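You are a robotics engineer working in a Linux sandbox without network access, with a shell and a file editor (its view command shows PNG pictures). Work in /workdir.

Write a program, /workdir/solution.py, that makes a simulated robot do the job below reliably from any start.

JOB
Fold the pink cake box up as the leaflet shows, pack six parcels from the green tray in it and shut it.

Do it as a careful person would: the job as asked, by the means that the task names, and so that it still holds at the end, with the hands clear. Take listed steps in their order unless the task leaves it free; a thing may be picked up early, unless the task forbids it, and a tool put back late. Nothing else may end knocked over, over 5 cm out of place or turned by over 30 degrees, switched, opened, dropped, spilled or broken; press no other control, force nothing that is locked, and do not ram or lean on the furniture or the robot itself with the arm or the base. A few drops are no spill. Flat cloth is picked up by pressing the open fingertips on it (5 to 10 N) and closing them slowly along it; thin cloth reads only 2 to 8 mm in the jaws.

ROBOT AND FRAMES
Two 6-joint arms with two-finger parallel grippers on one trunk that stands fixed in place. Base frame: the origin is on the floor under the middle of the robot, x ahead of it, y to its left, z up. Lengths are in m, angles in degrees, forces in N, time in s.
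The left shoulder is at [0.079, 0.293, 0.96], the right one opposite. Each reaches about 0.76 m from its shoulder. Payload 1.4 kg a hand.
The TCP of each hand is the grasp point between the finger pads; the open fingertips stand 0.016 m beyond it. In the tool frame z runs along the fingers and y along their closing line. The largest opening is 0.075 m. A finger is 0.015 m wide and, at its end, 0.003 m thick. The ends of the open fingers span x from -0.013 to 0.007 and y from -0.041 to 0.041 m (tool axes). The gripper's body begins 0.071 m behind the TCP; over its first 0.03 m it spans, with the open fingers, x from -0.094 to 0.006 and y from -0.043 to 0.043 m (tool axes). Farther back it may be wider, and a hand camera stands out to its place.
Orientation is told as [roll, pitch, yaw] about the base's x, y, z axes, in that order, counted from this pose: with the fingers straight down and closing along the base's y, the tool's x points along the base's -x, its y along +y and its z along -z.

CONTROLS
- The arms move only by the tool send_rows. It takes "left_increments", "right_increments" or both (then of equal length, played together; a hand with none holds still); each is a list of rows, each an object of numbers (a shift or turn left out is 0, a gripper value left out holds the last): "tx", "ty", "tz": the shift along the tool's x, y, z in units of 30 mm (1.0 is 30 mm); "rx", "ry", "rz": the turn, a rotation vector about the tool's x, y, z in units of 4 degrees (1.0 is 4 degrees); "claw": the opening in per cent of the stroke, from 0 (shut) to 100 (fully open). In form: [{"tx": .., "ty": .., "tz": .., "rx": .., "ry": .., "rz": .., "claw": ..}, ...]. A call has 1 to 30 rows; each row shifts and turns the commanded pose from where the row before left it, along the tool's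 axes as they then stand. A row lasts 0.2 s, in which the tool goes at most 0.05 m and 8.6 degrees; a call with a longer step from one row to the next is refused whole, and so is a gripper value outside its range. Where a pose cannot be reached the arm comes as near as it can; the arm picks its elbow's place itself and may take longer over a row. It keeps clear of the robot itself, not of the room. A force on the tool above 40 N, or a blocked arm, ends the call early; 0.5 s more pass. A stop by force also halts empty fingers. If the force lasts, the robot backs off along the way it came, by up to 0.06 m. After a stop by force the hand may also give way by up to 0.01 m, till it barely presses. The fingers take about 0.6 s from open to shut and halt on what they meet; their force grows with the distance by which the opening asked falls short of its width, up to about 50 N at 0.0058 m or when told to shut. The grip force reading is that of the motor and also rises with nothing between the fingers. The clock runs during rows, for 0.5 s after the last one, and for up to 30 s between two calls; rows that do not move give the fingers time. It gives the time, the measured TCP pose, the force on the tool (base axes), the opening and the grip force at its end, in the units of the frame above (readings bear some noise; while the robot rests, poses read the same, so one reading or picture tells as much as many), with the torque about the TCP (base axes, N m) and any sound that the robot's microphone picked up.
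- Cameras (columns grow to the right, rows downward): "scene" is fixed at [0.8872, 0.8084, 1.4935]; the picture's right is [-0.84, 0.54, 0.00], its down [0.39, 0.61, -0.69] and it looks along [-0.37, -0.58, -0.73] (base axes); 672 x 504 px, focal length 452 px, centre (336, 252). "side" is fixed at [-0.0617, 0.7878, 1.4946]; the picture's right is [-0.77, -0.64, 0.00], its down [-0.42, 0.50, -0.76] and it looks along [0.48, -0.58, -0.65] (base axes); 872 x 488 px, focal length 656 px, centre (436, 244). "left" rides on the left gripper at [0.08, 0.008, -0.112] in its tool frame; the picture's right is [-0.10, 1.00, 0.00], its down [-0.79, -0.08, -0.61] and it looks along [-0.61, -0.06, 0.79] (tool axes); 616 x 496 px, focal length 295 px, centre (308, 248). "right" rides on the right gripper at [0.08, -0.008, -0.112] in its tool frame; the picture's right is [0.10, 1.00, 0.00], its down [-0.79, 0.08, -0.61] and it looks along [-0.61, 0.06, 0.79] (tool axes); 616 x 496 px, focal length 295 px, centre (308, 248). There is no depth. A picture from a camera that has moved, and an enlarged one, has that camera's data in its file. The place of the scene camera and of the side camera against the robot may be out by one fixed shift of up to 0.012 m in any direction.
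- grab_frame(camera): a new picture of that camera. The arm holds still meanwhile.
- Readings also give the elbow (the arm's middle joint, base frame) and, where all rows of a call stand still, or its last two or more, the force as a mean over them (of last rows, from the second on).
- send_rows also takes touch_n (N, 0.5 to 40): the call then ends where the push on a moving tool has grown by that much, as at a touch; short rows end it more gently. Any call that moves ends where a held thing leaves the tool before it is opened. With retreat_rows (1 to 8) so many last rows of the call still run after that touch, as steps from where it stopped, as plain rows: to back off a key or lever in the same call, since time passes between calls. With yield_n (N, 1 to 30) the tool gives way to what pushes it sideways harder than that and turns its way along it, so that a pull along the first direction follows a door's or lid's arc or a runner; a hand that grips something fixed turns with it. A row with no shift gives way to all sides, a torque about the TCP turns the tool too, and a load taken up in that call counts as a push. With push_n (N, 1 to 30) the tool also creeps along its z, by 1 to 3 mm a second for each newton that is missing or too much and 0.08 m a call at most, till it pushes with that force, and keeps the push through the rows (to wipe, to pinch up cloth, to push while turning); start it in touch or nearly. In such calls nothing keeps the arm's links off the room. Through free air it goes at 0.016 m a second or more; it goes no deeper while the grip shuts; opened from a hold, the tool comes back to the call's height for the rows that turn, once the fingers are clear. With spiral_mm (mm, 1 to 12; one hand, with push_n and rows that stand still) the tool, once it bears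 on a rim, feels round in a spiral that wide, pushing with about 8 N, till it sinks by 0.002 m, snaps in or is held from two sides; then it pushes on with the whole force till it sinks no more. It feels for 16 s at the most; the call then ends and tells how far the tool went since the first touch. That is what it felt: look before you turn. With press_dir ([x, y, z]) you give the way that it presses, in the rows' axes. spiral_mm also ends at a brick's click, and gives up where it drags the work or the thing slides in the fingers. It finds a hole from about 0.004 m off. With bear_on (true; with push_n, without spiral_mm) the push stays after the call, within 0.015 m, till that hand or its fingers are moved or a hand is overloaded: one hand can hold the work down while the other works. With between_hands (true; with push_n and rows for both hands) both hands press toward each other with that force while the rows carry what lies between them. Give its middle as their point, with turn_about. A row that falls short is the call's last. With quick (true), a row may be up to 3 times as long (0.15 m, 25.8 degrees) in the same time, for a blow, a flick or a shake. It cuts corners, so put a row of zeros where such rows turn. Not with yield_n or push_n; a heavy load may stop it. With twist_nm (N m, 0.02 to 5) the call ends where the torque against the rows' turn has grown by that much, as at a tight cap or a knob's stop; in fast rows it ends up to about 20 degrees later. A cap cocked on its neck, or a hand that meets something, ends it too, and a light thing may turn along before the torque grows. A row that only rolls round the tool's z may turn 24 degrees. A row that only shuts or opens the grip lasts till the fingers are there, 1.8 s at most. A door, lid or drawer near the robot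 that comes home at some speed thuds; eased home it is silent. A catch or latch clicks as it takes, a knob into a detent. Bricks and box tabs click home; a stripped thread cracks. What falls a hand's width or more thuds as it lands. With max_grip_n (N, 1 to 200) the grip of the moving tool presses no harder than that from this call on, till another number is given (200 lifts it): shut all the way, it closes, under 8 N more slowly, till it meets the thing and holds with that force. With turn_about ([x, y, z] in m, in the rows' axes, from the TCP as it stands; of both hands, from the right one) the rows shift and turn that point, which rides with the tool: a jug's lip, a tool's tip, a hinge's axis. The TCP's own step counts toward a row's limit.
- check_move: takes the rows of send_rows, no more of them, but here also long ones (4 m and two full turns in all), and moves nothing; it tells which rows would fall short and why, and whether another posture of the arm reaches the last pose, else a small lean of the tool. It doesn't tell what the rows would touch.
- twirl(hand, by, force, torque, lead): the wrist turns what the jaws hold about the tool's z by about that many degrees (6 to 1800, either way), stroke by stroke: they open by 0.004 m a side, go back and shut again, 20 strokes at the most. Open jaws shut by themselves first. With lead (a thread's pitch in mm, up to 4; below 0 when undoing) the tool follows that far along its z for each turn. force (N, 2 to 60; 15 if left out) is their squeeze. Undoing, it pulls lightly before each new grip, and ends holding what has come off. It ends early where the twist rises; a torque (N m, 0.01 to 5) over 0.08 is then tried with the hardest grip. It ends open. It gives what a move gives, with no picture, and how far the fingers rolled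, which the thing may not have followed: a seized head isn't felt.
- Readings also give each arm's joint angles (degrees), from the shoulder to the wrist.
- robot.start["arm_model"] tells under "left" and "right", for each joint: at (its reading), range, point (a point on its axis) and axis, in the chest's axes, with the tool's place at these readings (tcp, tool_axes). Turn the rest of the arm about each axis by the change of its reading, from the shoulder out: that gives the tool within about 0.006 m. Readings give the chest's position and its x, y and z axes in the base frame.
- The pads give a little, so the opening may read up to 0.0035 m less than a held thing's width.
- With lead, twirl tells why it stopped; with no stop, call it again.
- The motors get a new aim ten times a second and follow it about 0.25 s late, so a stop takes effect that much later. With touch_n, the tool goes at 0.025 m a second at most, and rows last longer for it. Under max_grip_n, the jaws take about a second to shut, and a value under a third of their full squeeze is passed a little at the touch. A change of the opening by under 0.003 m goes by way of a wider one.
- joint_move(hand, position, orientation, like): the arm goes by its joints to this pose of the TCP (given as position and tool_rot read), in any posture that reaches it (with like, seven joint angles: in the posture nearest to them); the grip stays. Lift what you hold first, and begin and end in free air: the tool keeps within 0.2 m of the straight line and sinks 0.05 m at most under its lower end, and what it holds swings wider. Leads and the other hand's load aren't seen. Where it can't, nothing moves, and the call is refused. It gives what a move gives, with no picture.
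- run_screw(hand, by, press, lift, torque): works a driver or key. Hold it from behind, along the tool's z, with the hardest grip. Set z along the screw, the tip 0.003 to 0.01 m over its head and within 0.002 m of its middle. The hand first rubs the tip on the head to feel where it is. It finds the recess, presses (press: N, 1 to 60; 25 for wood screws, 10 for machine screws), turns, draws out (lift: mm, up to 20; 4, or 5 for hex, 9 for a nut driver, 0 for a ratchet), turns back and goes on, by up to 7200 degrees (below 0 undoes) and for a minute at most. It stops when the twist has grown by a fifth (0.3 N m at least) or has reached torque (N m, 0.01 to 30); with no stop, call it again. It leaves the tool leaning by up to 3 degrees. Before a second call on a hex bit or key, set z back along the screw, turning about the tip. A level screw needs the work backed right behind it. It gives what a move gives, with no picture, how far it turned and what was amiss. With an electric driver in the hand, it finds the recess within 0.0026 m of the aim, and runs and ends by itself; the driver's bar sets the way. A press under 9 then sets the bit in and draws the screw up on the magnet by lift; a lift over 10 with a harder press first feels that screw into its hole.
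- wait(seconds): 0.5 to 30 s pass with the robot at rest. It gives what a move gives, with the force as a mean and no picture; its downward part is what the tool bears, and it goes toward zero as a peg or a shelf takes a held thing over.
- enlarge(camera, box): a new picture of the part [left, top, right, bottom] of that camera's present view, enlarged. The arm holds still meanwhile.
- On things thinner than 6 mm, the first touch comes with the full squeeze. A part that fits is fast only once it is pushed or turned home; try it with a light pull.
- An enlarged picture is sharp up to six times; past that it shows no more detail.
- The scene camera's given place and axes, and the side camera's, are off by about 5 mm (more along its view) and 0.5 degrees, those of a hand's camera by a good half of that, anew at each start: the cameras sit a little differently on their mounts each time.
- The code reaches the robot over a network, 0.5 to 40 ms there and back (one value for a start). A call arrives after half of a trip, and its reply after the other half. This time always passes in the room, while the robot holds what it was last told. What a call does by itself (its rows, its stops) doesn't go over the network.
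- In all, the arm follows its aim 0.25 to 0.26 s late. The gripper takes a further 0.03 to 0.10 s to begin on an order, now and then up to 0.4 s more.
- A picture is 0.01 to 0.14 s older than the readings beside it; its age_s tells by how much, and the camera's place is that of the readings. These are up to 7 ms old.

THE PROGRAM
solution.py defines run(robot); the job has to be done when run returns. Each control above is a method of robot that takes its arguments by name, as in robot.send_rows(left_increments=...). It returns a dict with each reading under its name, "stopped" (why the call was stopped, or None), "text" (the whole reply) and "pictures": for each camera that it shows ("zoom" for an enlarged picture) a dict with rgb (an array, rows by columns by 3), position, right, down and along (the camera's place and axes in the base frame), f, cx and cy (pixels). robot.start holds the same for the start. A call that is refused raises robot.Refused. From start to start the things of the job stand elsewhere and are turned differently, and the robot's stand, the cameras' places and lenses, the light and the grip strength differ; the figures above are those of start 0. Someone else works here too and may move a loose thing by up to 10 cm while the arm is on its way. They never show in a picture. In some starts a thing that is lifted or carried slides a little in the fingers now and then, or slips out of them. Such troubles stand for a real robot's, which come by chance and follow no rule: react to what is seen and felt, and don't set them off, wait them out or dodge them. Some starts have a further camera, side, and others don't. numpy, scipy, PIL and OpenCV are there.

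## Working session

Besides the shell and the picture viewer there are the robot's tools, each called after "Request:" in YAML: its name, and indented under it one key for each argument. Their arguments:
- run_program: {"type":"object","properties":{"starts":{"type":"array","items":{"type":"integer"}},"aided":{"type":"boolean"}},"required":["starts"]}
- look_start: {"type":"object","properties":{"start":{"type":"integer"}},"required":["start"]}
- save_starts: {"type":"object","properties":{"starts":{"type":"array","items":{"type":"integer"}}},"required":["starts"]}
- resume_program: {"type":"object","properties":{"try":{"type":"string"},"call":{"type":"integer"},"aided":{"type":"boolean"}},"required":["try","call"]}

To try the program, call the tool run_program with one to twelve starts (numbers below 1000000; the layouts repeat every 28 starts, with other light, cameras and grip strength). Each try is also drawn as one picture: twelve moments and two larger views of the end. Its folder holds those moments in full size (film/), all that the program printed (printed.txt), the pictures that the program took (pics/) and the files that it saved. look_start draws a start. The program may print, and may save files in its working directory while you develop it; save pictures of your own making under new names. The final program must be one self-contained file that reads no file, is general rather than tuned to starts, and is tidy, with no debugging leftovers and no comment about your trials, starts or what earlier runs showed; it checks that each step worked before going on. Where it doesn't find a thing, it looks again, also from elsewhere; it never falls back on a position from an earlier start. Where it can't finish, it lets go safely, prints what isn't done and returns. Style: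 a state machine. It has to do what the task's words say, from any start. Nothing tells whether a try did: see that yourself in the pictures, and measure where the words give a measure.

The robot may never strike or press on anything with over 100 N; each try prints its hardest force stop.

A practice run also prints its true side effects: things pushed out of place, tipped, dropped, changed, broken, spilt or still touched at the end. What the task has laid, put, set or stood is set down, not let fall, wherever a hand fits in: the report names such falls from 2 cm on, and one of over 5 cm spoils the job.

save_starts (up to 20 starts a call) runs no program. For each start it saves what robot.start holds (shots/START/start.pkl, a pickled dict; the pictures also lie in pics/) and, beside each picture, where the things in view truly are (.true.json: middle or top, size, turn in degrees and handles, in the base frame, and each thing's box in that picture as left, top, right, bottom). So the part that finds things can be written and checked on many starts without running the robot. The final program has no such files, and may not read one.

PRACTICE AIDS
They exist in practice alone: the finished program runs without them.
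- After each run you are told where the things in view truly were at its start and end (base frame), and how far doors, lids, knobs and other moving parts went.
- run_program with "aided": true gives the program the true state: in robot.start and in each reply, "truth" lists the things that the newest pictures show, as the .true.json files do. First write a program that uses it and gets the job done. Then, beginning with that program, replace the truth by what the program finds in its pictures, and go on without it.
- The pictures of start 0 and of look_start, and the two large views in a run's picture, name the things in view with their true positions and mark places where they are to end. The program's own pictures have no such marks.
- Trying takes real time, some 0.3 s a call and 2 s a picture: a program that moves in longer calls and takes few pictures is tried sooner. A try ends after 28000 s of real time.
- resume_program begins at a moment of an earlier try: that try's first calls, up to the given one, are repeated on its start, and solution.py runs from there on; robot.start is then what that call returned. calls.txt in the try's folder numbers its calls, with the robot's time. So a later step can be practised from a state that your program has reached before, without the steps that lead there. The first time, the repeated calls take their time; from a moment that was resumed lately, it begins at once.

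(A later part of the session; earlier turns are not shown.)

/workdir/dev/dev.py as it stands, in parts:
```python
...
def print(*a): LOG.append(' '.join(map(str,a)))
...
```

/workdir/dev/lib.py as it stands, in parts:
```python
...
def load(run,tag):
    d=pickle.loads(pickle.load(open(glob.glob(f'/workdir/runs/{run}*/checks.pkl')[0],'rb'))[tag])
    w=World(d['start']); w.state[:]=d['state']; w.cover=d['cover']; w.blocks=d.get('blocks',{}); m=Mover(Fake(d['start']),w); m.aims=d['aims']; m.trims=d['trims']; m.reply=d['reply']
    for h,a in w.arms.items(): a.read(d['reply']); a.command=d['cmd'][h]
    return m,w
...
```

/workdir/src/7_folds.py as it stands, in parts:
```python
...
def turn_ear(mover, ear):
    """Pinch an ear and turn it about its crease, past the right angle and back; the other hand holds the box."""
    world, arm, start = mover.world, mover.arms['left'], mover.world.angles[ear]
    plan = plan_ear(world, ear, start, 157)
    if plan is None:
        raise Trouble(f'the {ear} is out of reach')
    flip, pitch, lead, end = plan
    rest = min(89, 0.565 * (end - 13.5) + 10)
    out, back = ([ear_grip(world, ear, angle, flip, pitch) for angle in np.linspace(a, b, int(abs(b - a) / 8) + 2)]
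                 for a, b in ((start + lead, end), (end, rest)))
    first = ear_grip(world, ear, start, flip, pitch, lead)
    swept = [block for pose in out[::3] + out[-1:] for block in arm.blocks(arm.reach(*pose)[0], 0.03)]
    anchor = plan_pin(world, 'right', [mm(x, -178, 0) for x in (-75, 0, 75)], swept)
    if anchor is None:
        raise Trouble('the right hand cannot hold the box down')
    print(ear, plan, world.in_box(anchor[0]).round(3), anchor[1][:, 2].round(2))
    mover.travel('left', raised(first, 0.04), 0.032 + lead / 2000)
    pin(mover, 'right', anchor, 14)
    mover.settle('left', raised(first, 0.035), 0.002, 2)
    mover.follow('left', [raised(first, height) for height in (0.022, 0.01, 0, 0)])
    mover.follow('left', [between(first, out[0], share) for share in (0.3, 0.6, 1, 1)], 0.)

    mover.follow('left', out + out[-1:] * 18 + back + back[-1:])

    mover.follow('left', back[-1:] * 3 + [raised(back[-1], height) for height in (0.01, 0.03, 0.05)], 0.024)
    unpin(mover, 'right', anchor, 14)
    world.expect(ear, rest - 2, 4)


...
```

```bash
cd /workdir && ./p | grep -v '  L '
```

```text
/workdir/runs/051_start18
near front ear (-1, 0, 0, np.float64(157.0)) [ 0.08 -0.18  0.02] [ 0.07  0.48 -0.87]
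=> 89.6 88.0 [([0.395, 0.15], 2.0)] 476.1
far front ear (1, 10, 24, np.float64(157.0)) [-0.07 -0.18  0.02] [ 0.23  0.32 -0.92]
=> 49.6 83.5 [([0.468, 0.2], -39.0)] 510.5
far back ear (1, 10, 0, np.float64(157.0)) [ 0.08 -0.18  0.02] [ 0.23  0.32 -0.92]
=> None 83.5 [([0.468, 0.2], -39.0)] 543.3
near back ear (-1, 0, 0, np.float64(157.0)) [ 0.08 -0.18  0.02] [ 0.23  0.32 -0.92]
=> -9.8 88.1 [([0.471, 0.19], -36.0)] 574.9
CHECK ears 295
298 fit 0.23 222 [398.9 143.7] 2.0 [([0.471, 0.19], -36.0)] {}
nip inner s 12 p 12 f -1 inset 23 t 36
   301 l touch A [-24.5   1.1] [49.  -2.3] t -3 F [-3. 15.] w 0.0736 0.1 = -0.1 -0.1 0.1 -0.0
   302 l shut A [-19.1  -1.1] [38.9 -4. ] t -3 F [ 2. 24.] w 0.0581 6.4 = 0.2 0.2 -0.1 -0.1
   303 l 36/52 A [-22.8  -2.6] [12.8 22.5] t 35 F [ 4. 18.] w 0.0436 0.1 = 0.2 0.2 -0.1 -0.1
307 fit 0.17 220 [404.3 136.5] 3.7 [([0.471, 0.184], -36.0)] {'inner': (-0.4, 0.2)}
CHECK nipped 307
0 0 -1 [0.03 0.03 0.02] [ 0.34 -0.16 -0.93]
   312 r lift A [66.6 24.3] [106.1   3.6] t -28 F [2. 1.] w 0.0446 0.0 = 0.0 0.2 0.0 -0.1
   313 r lift A [48.  26.7] [86.9  4.9] t -29 F [1. 1.] w 0.0446 0.0 = 0.0 0.2 0.0 -0.1
   314 r lift A [38.7 57.6] [77.4 35.5] t -30 F [-0. -2.] w 0.0446 0.0 = 0.0 0.2 0.0 -0.1
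   315 r lift A [ -0.1 102.3] [38.4 79.8] t -30 F [2. 0.] w 0.0446 0.0 = 0.0 0.2 0.0 -0.1
   316 r lift A [-52.7 110.3] [-14.   88.1] t -30 F [2. 1.] w 0.0446 0.0 = 0.0 0.2 0.0 -0.1
   317 r lift A [ 53.  115.8] [92.6 95.2] t -27 F [ 0. -1.] w 0.0446 0.1 = 0.0 0.2 0.0 -0.1
CHECK lifted 318
0 16 -1 [-0.03  0.04  0.02] [ 0.33 -0.39 -0.86]
   324 r roll A [-11.1  80.7] [14.9 65.8] t -30 F [ 2. -0.] w 0.03 0.0 = 0.1 0.2 0.1 -0.1
   325 r roll A [-19.9  64.9] [19.5 46.2] t -25 F [1. 1.] w 0.0436 0.1 = 0.1 0.2 0.1 -0.1
   326 r roll A [-22.8  52.4] [15.1 36. ] t -24 F [3. 1.] w 0.0413 0.1 = 0.1 0.2 0.1 -0.1
   327 r roll A [-24.4  46.6] [ 1.9 35.8] t -23 F [3. 1.] w 0.0284 0.1 = 0.1 0.2 0.1 -0.1
   328 r roll A [-26.6  38.3] [ 0.7 30.5] t -16 F [4. 1.] w 0.0284 0.0 = 0.1 0.2 0.1 -0.1
   329 r roll A [-30.   31.3] [-3. 27.] t -9 F [4. 2.] w 0.0274 0.0 = 0.1 0.2 0.1 -0.1
   330 r roll A [-39.8  18.5] [-12.4  18.5] t -0 F [4. 0.] w 0.0274 0.0 = 0.1 0.2 0.1 -0.1
CHECK mid 330
   331 r sq A [-22.5  16.1] [-4.4 16.9] t 3 F [-5. -2.] w 0.0182 0.0 = 0.1 0.2 0.1 -0.1
   332 r sq A [-11.7  18.8] [-0.5 19.3] t 3 F [-5. -1.] w 0.0112 0.1 = 0.1 0.2 0.1 -0.1
   333 r sq A [-7.9 19.4] [-1.3 19.4] t 1 F [-4. -2.] w 0.0066 0.0 = 0.1 0.2 0.1 -0.1
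   334 r down A [-6.5 14.9] [ 0.1 14.9] t 1 F [3. 1.] w 0.0066 0.1 = 0.1 0.2 0.1 -0.1
   335 r ease A [-6.8 14.1] [ 2.4 14.3] t 1 F [0. 1.] w 0.0092 0.2 = 0.1 0.2 0.1 -0.1
   336 r open A [-17.4  14.8] [13.  15.2] t 1 F [-1. -0.] w 0.0304 0.1 = 0.1 0.2 0.1 -0.1
   337 r up A [-20.4  79.5] [10.  79.5] t 0 F [-1. -2.] w 0.0304 0.1 = 0.1 0.2 0.1 -0.1
lfe=88.8 rfe=50.0 ls=70.6 rs=83.5 | [([0.471, 0.183, 0.722], -36.0, 0)]
CHECK front 342
343 front lfe=88.8 rfe=50.0 ls=70.6 rs=83.5 | [([0.471, 0.183, 0.722], -36.0, 0)]
```

```bash
cd /workdir && python3 - <<'E'
import pickle,glob,numpy as np
d=sorted(glob.glob('runs/051*'))[-1]
for n,k,a,r in pickle.load(open(d+'/log.pkl','rb')):
    if not 251<=n<=273: continue
    T=r.get('truth') or []
    b=[t for t in T if t['name']=='pink cake box']
    print(n,'L' if 'left_increments' in a else 'R',len(a.get('left_increments',a.get('right_increments',[]))),b and (b[0]['centre'],b[0]['yaw'],b[0]['tilt']),' '.join('%s=%.0f'%(''.join(w[0] for w in t['name'].split()[3:]),t['now']) for t in T if 'now' in t and abs(t['now'])>1.5),'L',r['left_position'],r['left_ft_force'],r['left_grip_width'],'R',r['right_position'],r['right_ft_force'])
E
```

```text
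251 L 6 ([0.395, 0.15, 0.721], 2.0, 0) lfe=-10 ls=88 rfe=-20 rs=90 lbe=-10 L [0.2928, 0.018, 0.7997] [2.1, -2.7, -1.7] 0.032 R [0.2828, -0.4199, 0.9276] [-0.3, 0.0, 1.2]
252 R 23 ([0.395, 0.15, 0.721], 2.0, 0) lfe=-10 rfe=-20 ls=88 rs=90 lbe=-10 L [0.2937, 0.0175, 0.7997] [2.2, -1.3, -0.8] 0.032 R [0.479, -0.0253, 0.7597] [0.8, -0.6, 2.2]
253 R 5 ([0.395, 0.15, 0.722], 2.0, 0) lfe=-10 rfe=-20 ls=88 rs=90 lbe=-10 L [0.2937, 0.0175, 0.7997] [2.1, -1.8, -0.7] 0.032 R [0.4737, -0.028, 0.7374] [0.5, 0.0, 13.6]
254 L 2 ([0.395, 0.15, 0.722], 2.0, 0) lfe=-10 rfe=-20 ls=88 rs=90 lbe=-10 L [0.2916, 0.0156, 0.7982] [0.1, -1.6, 0.5] 0.032 R [0.4736, -0.0279, 0.7373] [0.1, -0.3, 13.7]
255 L 4 ([0.395, 0.15, 0.722], 2.0, 0) lfe=-10 rfe=-20 ls=88 rs=90 lbe=-10 L [0.2914, 0.0158, 0.7649] [1.2, -0.4, 1.5] 0.032 R [0.4736, -0.0278, 0.7373] [-0.1, -1.6, 14.4]
256 L 4 ([0.395, 0.15, 0.722], 2.0, 0) lfe=-10 rfe=-20 ls=90 rs=90 lbe=-10 L [0.2928, 0.0155, 0.7646] [0.2, -0.5, 1.5] 0.002 R [0.4736, -0.0278, 0.7373] [-0.6, -1.0, 14.5]
257 L 30 ([0.395, 0.15, 0.721], 2.0, 0) lfe=157 ls=91 rfe=-20 lbe=-10 rs=90 L [0.3146, 0.097, 0.7665] [3.4, -1.3, 5.2] 0.0023 R [0.4735, -0.0276, 0.7373] [-0.1, -1.1, 14.7]
258 L 21 ([0.395, 0.15, 0.722], 2.0, 0) lfe=90 rfe=-20 ls=90 rs=90 lbe=-10 L [0.3409, 0.0601, 0.7654] [-1.4, 0.4, 3.0] 0.002 R [0.4734, -0.0275, 0.7373] [-0.4, -1.0, 13.3]
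259 L 6 ([0.395, 0.15, 0.722], 2.0, 0) lfe=90 rfe=-20 ls=88 rs=90 lbe=-10 L [0.3426, 0.0586, 0.8111] [0.7, 0.2, -1.2] 0.0241 R [0.4734, -0.0275, 0.7373] [-0.1, -1.6, 14.3]
260 R 5 ([0.395, 0.15, 0.721], 2.0, 0) lfe=90 rfe=-20 ls=88 rs=90 lbe=-10 L [0.3401, 0.0603, 0.8121] [-0.3, 0.5, -2.1] 0.0241 R [0.4791, -0.0243, 0.7778] [2.0, 0.0, -1.2]
261 R 28 ([0.395, 0.15, 0.721], 2.0, 0) lfe=90 ls=88 rfe=-20 rs=90 lbe=-10 L [0.3406, 0.06, 0.8125] [0.4, -0.5, -0.4] 0.0241 R [0.284, -0.4219, 0.9301] [-0.4, 0.0, 2.6]
262 L 15 ([0.395, 0.15, 0.721], 2.0, 0) rfe=-20 rs=90 lfe=90 rbe=-20 ls=88 L [0.504, 0.0326, 0.8093] [-3.8, 1.1, 0.6] 0.0442 R [0.2844, -0.4218, 0.9296] [0.0, -0.3, 0.9]
263 R 15 ([0.395, 0.15, 0.721], 2.0, 0) rfe=-20 lfe=90 rs=90 ls=88 rbe=-20 L [0.5039, 0.0326, 0.8092] [-4.2, 1.4, 0.2] 0.0442 R [0.3209, -0.0314, 0.756] [-1.1, -0.8, 2.6]
264 R 5 ([0.395, 0.15, 0.722], 2.0, 0) rfe=-20 lfe=90 rs=90 ls=88 rbe=-20 L [0.504, 0.0326, 0.8092] [-3.3, 0.8, -0.1] 0.0442 R [0.3184, -0.0339, 0.738] [-0.6, -2.1, 16.3]
265 L 2 ([0.395, 0.15, 0.722], 2.0, 0) rfe=-20 lfe=90 rs=90 ls=88 rbe=-20 L [0.5006, 0.0339, 0.8021] [-4.0, 1.0, 0.8] 0.0442 R [0.3182, -0.0337, 0.738] [-0.1, -3.7, 17.6]
266 L 2 ([0.395, 0.15, 0.722], 2.0, 0) rfe=-20 lfe=90 rs=90 ls=88 rbe=-20 L [0.5037, 0.0319, 0.8003] [-3.6, 1.1, 0.8] 0.0442 R [0.3182, -0.0337, 0.738] [-0.2, -2.2, 16.6]
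267 L 4 ([0.395, 0.15, 0.722], 2.0, 0) rfe=-20 lfe=90 rs=90 ls=88 rbe=-20 L [0.5034, 0.0315, 0.7663] [-1.6, -0.2, 1.7] 0.0442 R [0.3182, -0.0337, 0.738] [-0.2, -3.4, 16.8]
268 L 4 ([0.399, 0.15, 0.722], 1.0, 0) rfe=3 lfe=90 rs=91 ls=88 rbe=-20 L [0.4904, 0.0292, 0.7643] [6.0, 0.5, 2.7] 0.002 R [0.3195, -0.0327, 0.7381] [-1.1, -2.3, 16.6]
269 L 30 ([0.468, 0.189, 0.725], -37.0, 3) rfe=117 rs=84 fw=3 lfe=89 ls=88 rbe=-20 L [0.4786, 0.0904, 0.7623] [4.7, -2.6, 8.9] 0.002 R [0.3159, -0.0322, 0.7362] [-0.7, -0.2, 8.6]
270 L 20 ([0.468, 0.2, 0.721], -39.0, 0) rfe=49 rs=83 lfe=89 ls=88 rbe=-20 L [0.4561, 0.0705, 0.7625] [3.5, -3.6, 8.9] 0.0023 R [0.3159, -0.0322, 0.7362] [0.0, 0.6, 7.6]
271 L 6 ([0.468, 0.2, 0.721], -39.0, 0) rfe=50 rs=84 lfe=89 ls=88 rbe=-20 L [0.4545, 0.0651, 0.8039] [0.8, 0.2, -1.3] 0.0244 R [0.3158, -0.0322, 0.7362] [0.4, 1.5, 7.7]
272 R 5 ([0.468, 0.2, 0.721], -39.0, 0) rfe=50 rs=84 lfe=89 ls=88 rbe=-20 L [0.4518, 0.0665, 0.8052] [0.5, -0.3, -1.7] 0.0244 R [0.3248, -0.0255, 0.7808] [-0.9, 0.2, -2.1]
273 R 13 ([0.468, 0.2, 0.721], -39.0, 0) rfe=50 rs=84 lfe=89 ls=88 rbe=-20 L [0.4519, 0.0664, 0.8056] [1.3, -0.6, -1.6] 0.0244 R [0.2835, -0.4229, 0.9253] [1.1, -0.5, -2.4]
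```

```bash
cd /workdir; sed -i "s/\[mm(x, -178, 0) for x in (-75, 0, 75)\]/[mm(x, -160, 0) for x in (-60, 0, 60)]/" src/7_folds.py && ./b e15 050_start18 sides
```

```text
resume call 250
```

Request:
resume_program:
  try: "050_start18"
  call: 250
  aided: true

```text
start 18: the program ran to its end; ended at 667 s after 96 calls; force stops 0; side effects: none; picture: runs/052_start18/film.png
truly, at the start (base frame, m): pink cake box middle [0.433, 0.112, 0.721], turned 5.0 degrees; parcel middle [0.474, -0.32, 0.733], turned 89.0 degrees; pink cake box inside top [0.433, 0.114, 0.723], turned 5.0 degrees; parcel middle [0.481, -0.227, 0.733], turned 82.0 degrees; parcel middle [0.396, -0.315, 0.733], turned 84.0 degrees; parcel middle [0.403, -0.221, 0.733], turned 91.0 degrees; parcel middle [0.318, -0.309, 0.733], turned 88.0 degrees; parcel middle [0.325, -0.215, 0.733], turned 83.0 degrees; pink cake box left front ear middle [0.324, -0.01, 0.721], turned to -0.0 degrees (shut 90.0, open 0.0); pink cake box left side middle [0.315, 0.102, 0.721], turned to 0.0 degrees (shut 90.0, open 0.0); pink cake box front wall middle [0.443, 0.001, 0.721], turned to -0.0 degrees (shut 90.0, open 0.0); pink cake box wall top middle [0.445, -0.026, 0.721], turned to -0.0 degrees (shut 90.0, open 0.0); pink cake box inner wall middle [0.448, -0.054, 0.721], turned to -0.0 degrees (shut 90.0, open 0.0); pink cake box left back ear middle [0.305, 0.212, 0.721], turned to 0.0 degrees (shut 90.0, open 0.0); green tray middle [0.399, -0.268, 0.726], turned 86.0 degrees; pink cake box back wall middle [0.424, 0.223, 0.721], turned to -0.0 degrees (shut 90.0, open 0.0)
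truly, at the end (base frame, m): pink cake box middle [0.395, 0.151, 0.721], turned 0.0 degrees; parcel middle [0.474, -0.32, 0.733], turned 89.0 degrees; pink cake box inside top [0.395, 0.152, 0.723], turned 0.0 degrees; parcel middle [0.481, -0.227, 0.733], turned 82.0 degrees; parcel middle [0.396, -0.315, 0.733], turned 84.0 degrees; parcel middle [0.403, -0.221, 0.733], turned 91.0 degrees; parcel middle [0.318, -0.309, 0.733], turned 88.0 degrees; parcel middle [0.325, -0.215, 0.733], turned 83.0 degrees; pink cake box inner wall middle [0.395, 0.042, 0.792], turned to 18.1 degrees (shut 90.0, open 0.0); pink cake box wall top middle [0.395, 0.036, 0.765], turned to 31.1 degrees (shut 90.0, open 0.0); pink cake box front wall middle [0.395, 0.05, 0.742], turned to 55.4 degrees (shut 90.0, open 0.0); pink cake box right side middle [0.493, 0.151, 0.746], turned to 80.4 degrees (shut 90.0, open 0.0); pink cake box left front ear middle [0.325, 0.067, 0.751], turned to 89.4 degrees (shut 90.0, open 0.0); pink cake box right front ear middle [0.465, 0.063, 0.75], turned to 81.1 degrees (shut 90.0, open 0.0); pink cake box left side middle [0.296, 0.15, 0.746], turned to 80.2 degrees (shut 90.0, open 0.0); pink cake box left back ear middle [0.323, 0.235, 0.75], turned to 85.9 degrees (shut 90.0, open 0.0)
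truly, parts that move: pink cake box left front ear turns from 90 (shut) to 0 (open) degrees: -0 at the start, -10.6 to 156.6 on the way, 89.4 at the end; pink cake box left side turns from 90 (shut) to 0 (open) degrees: 0 at the start, 0 to 90.7 on the way, 80.2 at the end; pink cake box front wall turns from 90 (shut) to 0 (open) degrees: -0 at the start, -0.1 to 97.6 on the way, 55.4 at the end; pink cake box wall top turns from 90 (shut) to 0 (open) degrees: -0 at the start, -0.5 to 60.6 on the way, 31.1 at the end; pink cake box inner wall turns from 90 (shut) to 0 (open) degrees: -0 at the start, -0.1 to 38.9 on the way, 18.1 at the end; pink cake box left back ear turns from 90 (shut) to 0 (open) degrees: 0 at the start, -9.9 to 151.3 on the way, 85.9 at the end; pink cake box back wall turns from 90 (shut) to 0 (open) degrees: -0 at the start, -0.1 to 0.2 on the way, -0 at the end; pink cake box right side turns from 90 (shut) to 0 (open) degrees: 90.3 at the start, 77.3 to 90.3 on the way, 80.4 at the end
```

```bash
cd /workdir && ./p | grep -v '  L '
```

```text
/workdir/runs/052_start18
near front ear (-1, 0, 0, np.float64(157.0)) [ 0.07 -0.17  0.02] [-0.1   0.63 -0.77]
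=> 89.5 88.0 [([0.395, 0.15], 2.0)] 478.3
far front ear (1, 10, 24, np.float64(157.0)) [-0.06 -0.17  0.02] [ 0.23  0.32 -0.92]
=> 74.1 88.1 [([0.424, 0.16], -13.0)] 512.8
far back ear (1, 10, 0, np.float64(157.0)) [ 0.06 -0.16  0.02] [ 0.23  0.32 -0.92]
=> -19.9 88.1 [([0.424, 0.16], -13.0)] 546.0
near back ear (-1, 0, 0, np.float64(157.0)) [ 0.06 -0.16  0.02] [ 0.23  0.32 -0.92]
=> 86.3 82.7 [([0.392, 0.143], 0.0)] 577.7
CHECK ears 296
299 fit 0.47 220 [381.7 145.8] 1.4 [([0.392, 0.143], 0.0)] {}
nip inner s 12 p 12 f -1 inset 23 t 36
   303 l touch A [-23.6   1.4] [49.9 -2.2] t -3 F [-1. 16.] w 0.0736 0.0 = 0.3 0.3 0.0 -0.3
   304 l shut A [-22.2  -0.8] [46.8 -3.9] t -2 F [-2. 25.] w 0.069 5.8 = 0.1 0.1 -0.0 0.1
   305 l 36/62 A [-21.1  -2.3] [24.8 31.3] t 36 F [ 3. 20.] w 0.0568 6.1 = 32.1 32.1 -0.1 19.0
309 fit 0.50 215 [387.2 145.5] 0.3 [([0.393, 0.143], 0.0)] {'inner': (16.9, 10.4)}
CHECK nipped 309
0 0 -1 [0.03 0.03 0.02] [ 0.34 -0.16 -0.93]
   315 r lift A [65.5 22.6] [105.1   2. ] t -27 F [0. 2.] w 0.0446 0.3 = 0.0 10.4 0.0 4.5
   316 r lift A [51.6 22.7] [91.4  1.9] t -28 F [6. 1.] w 0.0449 1.4 = -0.0 13.3 -0.0 7.1
   317 r lift A [41.1 52.5] [80.4 30.8] t -29 F [ 1. -3.] w 0.0449 0.8 = 11.6 19.2 11.6 12.2
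   318 r lift A [ 4.3 94.3] [43.6 72.7] t -29 F [ 3. -2.] w 0.0449 0.8 = 44.7 21.1 44.7 13.9
   319 r lift A [-52.4 108.3] [-13.5  86.5] t -29 F [5. 1.] w 0.0446 0.2 = 83.9 20.8 83.9 13.6
   320 r lift A [ 51.7 116.5] [91.2 95.7] t -28 F [-0. -2.] w 0.0446 0.1 = 42.2 12.9 42.2 7.0
CHECK lifted 321
0 8 -1 [-0.    0.04  0.02] [ 0.32 -0.59 -0.74]
   327 r roll A [-18.2  84. ] [ 8.2 68.4] t -31 F [1. 4.] w 0.0307 0.5 = 90.2 20.3 90.2 12.8
   328 r roll A [-30.6  72.5] [ 7.9 52. ] t -28 F [2. 5.] w 0.0436 1.0 = 91.3 32.2 91.3 23.0
   329 r roll A [-35.1  62.7] [ 2.7 44.6] t -26 F [4. 6.] w 0.0419 1.2 = 91.5 38.1 91.5 33.0
   330 r roll A [-30.1  55.8] [-2.8 44.1] t -23 F [ 7. 13.] w 0.0297 6.2 = 93.5 38.9 93.5 38.7
   331 r roll A [-33.9  51.8] [-5.8 42.9] t -18 F [ 9. 19.] w 0.0294 8.8 = 97.2 37.1 97.2 41.9
   332 r roll A [-35.4  50.5] [-8.5 45.3] t -11 F [ 9. 28.] w 0.0274 0.1 = 97.6 35.9 97.6 43.3
   333 r roll A [-33.6  43.6] [-8.2 43.8] t 0 F [ 7. 34.] w 0.0254 0.1 = 97.6 35.0 97.6 44.6
CHECK mid 333
   334 r sq A [-32.2  44.6] [-14.7  44.7] t 0 F [ 0. 29.] w 0.0175 0.0 = 97.4 35.0 97.4 45.1
   335 r sq A [-29.5  45.3] [-17.  45.] t -1 F [ 0. 29.] w 0.0125 5.6 = 97.2 33.1 97.2 47.2
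   336 r sq A [-27.   45.3] [-20.1  44.9] t -4 F [-0. 29.] w 0.0069 2.3 = 96.8 28.2 96.8 51.9
   337 r down A [-26.7  41.9] [-19.8  41.5] t -4 F [-1. 39.] w 0.0069 1.2 = 96.8 24.3 96.8 55.4
   338 r ease A [-29.   41.8] [-19.2  41.1] t -4 F [ 2. 36.] w 0.0099 0.3 = 96.3 21.9 96.3 58.7
   339 r open A [-46.4  44.9] [-17.2  41.8] t -6 F [-3. 33.] w 0.0294 0.0 = 95.7 20.9 95.7 60.6
   340 r up A [-26.5  79.9] [ 3.5 79.3] t -1 F [-0. -0.] w 0.03 0.2 = 76.9 25.9 76.9 45.0
iw=18.1 wt=31.1 fw=55.4 rs=80.4 lfe=89.4 rfe=81.1 ls=80.2 lbe=85.9 | [([0.395, 0.151, 0.721], 0.0, 0)]
CHECK front 345
346 front iw=18.1 wt=31.1 fw=55.4 rs=80.4 lfe=89.4 rfe=81.1 ls=80.2 lbe=85.9 | [([0.395, 0.151, 0.721], 0.0, 0)]
```

```bash
cd /workdir && cat > dev/tr2.py <<'E'
import pickle,glob,sys
d=sorted(glob.glob('/workdir/runs/'+sys.argv[1]+'*'))[-1]
for n,k,a,r in pickle.load(open(d+'/log.pkl','rb')):
    if not int(sys.argv[2])<=n<=int(sys.argv[3]) or 'left_position' not in r: continue
    T=r.get('truth') or []
    b=[t for t in T if t['name']=='pink cake box']
    print(n,'L' if 'left_increments' in a else 'R',len(a.get('left_increments',a.get('right_increments',[]))),*(b and (b[0]['centre'],b[0]['yaw'],b[0]['tilt'])),' '.join('%s=%.0f'%(''.join(w[0] for w in t['name'].split()[3:]),t['now']) for t in T if 'now' in t and abs(t['now'])>1.5),*[x for h in sys.argv[4:] for x in (h[0],[round(v*1e3) for v in r[h+'_position']],[round(v) for v in r[h+'_tool_rot']],[round(v) for v in r[h+'_ft_force']],r[h+'_moment'],r[h+'_grip_width'])])
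E
python3 dev/tr2.py 052 263 272 left right; python3 dev/tr2.py 052 289 293 left right; cat runs/037_start18/log.txt | cut -c1-150 | head -30
```

```text
263 L 15 [0.395, 0.15, 0.722] 2.0 0 rfe=-20 rs=90 lfe=90 rbe=-20 ls=88 l [503, 33, 807] [-2, 11, 85] [-5, 1, 1] [0.02, -0.05, -0.03] 0.0439 r [284, -422, 930] [0, -1, -24] [0, 0, 1] [0.03, -0.01, -0.03] 0.0
264 R 16 [0.395, 0.15, 0.722] 2.0 0 rfe=-20 lfe=90 rs=90 ls=88 rbe=-20 l [503, 33, 807] [-2, 11, 85] [-5, 1, 0] [0.03, -0.02, -0.04] 0.0439 r [335, -12, 757] [24, -4, -29] [-1, 0, 2] [-0.04, -0.02, 0.06] 0.0
265 R 5 [0.395, 0.15, 0.722] 2.0 0 rfe=-20 lfe=90 rs=90 ls=88 rbe=-20 l [503, 33, 807] [-2, 11, 85] [-4, 1, 0] [0.05, -0.06, 0.0] 0.0439 r [331, -15, 738] [24, -3, -29] [-2, -4, 19] [0.05, 0.03, 0.03] 0.0
266 L 2 [0.395, 0.15, 0.722] 2.0 0 rfe=-20 lfe=90 rs=90 ls=88 rbe=-20 l [502, 34, 801] [-2, 11, 86] [-2, 2, 1] [0.04, 0.0, -0.01] 0.0439 r [331, -15, 738] [23, -3, -29] [-2, -4, 19] [0.03, 0.04, 0.02] 0.0
267 L 2 [0.395, 0.15, 0.722] 2.0 0 rfe=-20 lfe=90 rs=90 ls=88 rbe=-20 l [503, 32, 801] [-2, 11, 86] [-5, 2, 0] [0.08, -0.05, 0.0] 0.0439 r [331, -15, 738] [23, -3, -29] [-2, -3, 18] [0.07, 0.03, -0.02] 0.0
268 L 4 [0.395, 0.15, 0.722] 2.0 0 rfe=-20 lfe=90 rs=90 ls=88 rbe=-20 l [504, 33, 766] [-2, 11, 86] [0, -1, 1] [0.04, 0.01, -0.01] 0.0439 r [331, -15, 738] [23, -3, -29] [-1, -3, 18] [0.05, -0.01, 0.02] 0.0
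269 L 4 [0.398, 0.151, 0.722] 1.0 0 rfe=3 lfe=90 rs=90 ls=88 rbe=-20 l [490, 29, 767] [-2, 12, 86] [5, 1, 4] [0.18, 0.03, -0.05] 0.002 r [333, -15, 738] [24, -3, -29] [-1, -2, 16] [0.03, 0.09, 0.01] 0.0
270 L 30 [0.423, 0.161, 0.721] -13.0 0 rfe=130 rs=89 lfe=89 rbe=-20 ls=88 l [474, 84, 762] [-1, 4, -58] [3, -5, 10] [-0.34, -0.24, 1.27] 0.0026 r [328, -10, 738] [25, -1, -28] [0, 4, 6] [0.12, 0.04, 0.04] 0.0
271 L 20 [0.423, 0.161, 0.721] -13.0 0 rfe=75 rs=88 lfe=89 ls=88 rbe=-20 l [460, 56, 764] [-4, 7, 0] [3, -6, 9] [0.73, -0.61, -0.23] 0.0026 r [328, -10, 738] [25, -1, -28] [-1, 4, 9] [0.1, 0.0, 0.03] 0.0
272 L 6 [0.423, 0.161, 0.722] -13.0 0 rfe=74 lfe=89 rs=88 ls=88 rbe=-20 l [455, 63, 806] [-3, 9, 1] [0, -1, 0] [-0.01, -0.05, 0.01] 0.0244 r [328, -10, 738] [25, -1, -28] [-1, 3, 8] [0.06, 0.04, 0.04] 0.0
289 L 2 [0.424, 0.16, 0.722] -13.0 0 rfe=74 lbe=-10 ls=88 lfe=89 rs=88 l [288, 270, 799] [-1, 1, 100] [-1, 1, 1] [-0.06, 0.08, -0.03] 0.032 r [458, -11, 738] [19, -14, -1] [-3, -4, 15] [0.0, 0.05, 0.02] 0.0
290 L 4 [0.424, 0.16, 0.722] -13.0 0 lbe=-10 rfe=74 ls=88 lfe=89 l [286, 270, 764] [-1, 1, 100] [-1, 0, 2] [-0.03, 0.05, -0.04] 0.032 r [458, -11, 738] [19, -14, -1] [-3, -4, 16] [0.03, 0.01, 0.03] 0.0
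291 L 4 [0.424, 0.16, 0.722] -13.0 0 lbe=-10 rfe=74 ls=88 lfe=89 l [286, 270, 764] [-1, 1, 100] [1, -1, 1] [0.01, 0.0, -0.04] 0.0 r [458, -11, 738] [19, -14, -1] [-2, -3, 14] [0.02, 0.04, 0.0] 0.0
292 L 30 [0.393, 0.14, 0.722] 0.0 0 lbe=151 ls=83 rfe=74 lfe=89 l [314, 196, 762] [0, -1, -66] [4, 0, -2] [0.04, -0.01, 0.07] 0.0 r [463, -17, 738] [18, -15, -1] [1, -5, 19] [-0.01, 0.04, 0.03] 0.0
293 L 21 [0.393, 0.14, 0.722] 0.0 0 lbe=86 rfe=74 ls=83 l [340, 235, 761] [-1, -1, 0] [2, 0, -1] [0.03, 0.01, -0.08] 0.0 r [463, -17, 738] [18, -15, -1] [0, -5, 19] [-0.01, 0.06, 0.0] 0.0
near front ear (-1, 0, 0, np.float64(154.0)) [ 0.08 -0.18  0.02] [ 0.07  0.48 -0.87]
   142 l shut tip [ -97.1 -123.8   29.1] err [-0.5 -0.8  2.2] [ 0.5  0.  -0.1] F [ 1.1 -1.4  2.1] w 0.002 52.3
-2.9 90.2
   144 l back tip [-55.6 -84.7  28.6] err [-1.1 -0.9  1.6] [ 0.4 -0.1  0.9] F [-2.1  2.4  2.4] w 0.002 51.4
89.8 89.6
=> 85.5 83.9 [([0.4, 0.154], 2.0)] 300.9 cpu 0.8
far front ear (1, 0, 24, np.float64(154.0)) [-0.07 -0.18  0.02] [ 0.24  0.32 -0.92]
   153 l shut tip [  82.5 -120.2   26. ] err [ 2.1  0.3 -0.9] [ 0.5 -0.9 -0.1] F [ 6.  -3.2  0.4] w 0.002 51.9
21.1 90.4
   155 l back tip [ 58.2 -84.8  27.7] err [ 3.4 -0.9  0.8] [-0.1 -0.9 -0.6] F [-0.9  0.8  0.5] w 0.002 52.2
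88.8 89.2
=> 80.7 84.9 [([0.406, 0.154], 1.0)] 333.0 cpu 0.6
far back ear (1, 0, 0, np.float64(154.0)) [ 0.08 -0.18  0.02] [ 0.24  0.32 -0.92]
   165 l shut tip [ 99.9 122.1  27.7] err [ 3.2 -1.1  0.8] [ 0.3 -0.3  0.7] F [-1.3  0.9  2.1] w 0.002 51.7
-1.5 90.5
   167 l back tip [56.4 80.1 27.7] err [ 1.9 -3.8  0.8] [0.1 0.1 1. ] F [-1.6  0.5  0.8] w 0.002 52.1
90.6 90.4
=> 84.6 85.1 [([0.405, 0.154], 2.0)] 364.1 cpu 0.4
near back ear (-1, 0, 0, np.float64(154.0)) [ 0.08 -0.18  0.02] [ 0.24  0.32 -0.92]
   176 l shut tip [-94.3 122.4  27.7] err [ 2.3 -0.7  0.8] [-0.2 -0.2  0.6] F [ 0.8 -0.5  2.1] w 0.002 52.4
-3.2 89.8
   178 l back tip [-53.   83.4  27.5] err [ 1.6 -0.4  0.5] [-0.3  0.1 -0.4] F [ 2.3 -0.2  4.8] w 0.002 52.4
89.7 90.4
=> 85.6 84.1 [([0.403, 0.154], 2.0)] 395.1 cpu 0.4
rs=85.0 ls=84.1 rfe=80.7 rbe=84.6 lfe=85.3 lbe=85.6 fw=-1.0 | [([0.403, 0.154, 0.722], 2.0, 0)]
lfe=85.3 rfe=80.7 fw=-1.0 ls=84.1 rs=85.0 iw=0.6 lbe=85.6 | [([0.403, 0.154, 0.722], 2.0, 0)]
lbe=85.6 rbe=84.6 ls=84.1 rs=85.0 lfe=85.3 rfe=80.7 | [([0.403, 0.154, 0.722], 2.0, 0)]
ls=84.1 lfe=85.3 lbe=85.6 fw=-1.0 rfe=80.7 rbe=84.6 rs=85.0 | [([0.403, 0.154, 0.722], 2.0, 0)]
CHECK ears 193
194 ears ls=84.1 lfe=85.3 lbe=85.6 fw=-1.0 rfe=80.7 rbe=84.6 rs=85.0 | [([0.403, 0.154, 0.722], 2.0, 0)]
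```

```bash
cd /workdir; ls src dev; wc -l src/*
```

```text
dev:
a1.py
a2.py
a3.py
a4.py
a5.py
a6.py
base.py
common.py
dev.py
e1.py
e10.py
e11.py
e12.py
e13.py
e14.py
e15.py
e16.py
e2.py
e3.py
e4.py
e5.py
e6.py
e7.py
e8.py
e9.py
fit0.py
lib.py
model.py
tr.py
tr2.py
x.py

src:
1_basics.py
2_box.py
3_arm.py
4_sight.py
6_motion.py
7_folds.py
   62 src/1_basics.py
   91 src/2_box.py
  194 src/3_arm.py
  361 src/4_sight.py
  206 src/6_motion.py
  314 src/7_folds.py
 1228 total
```

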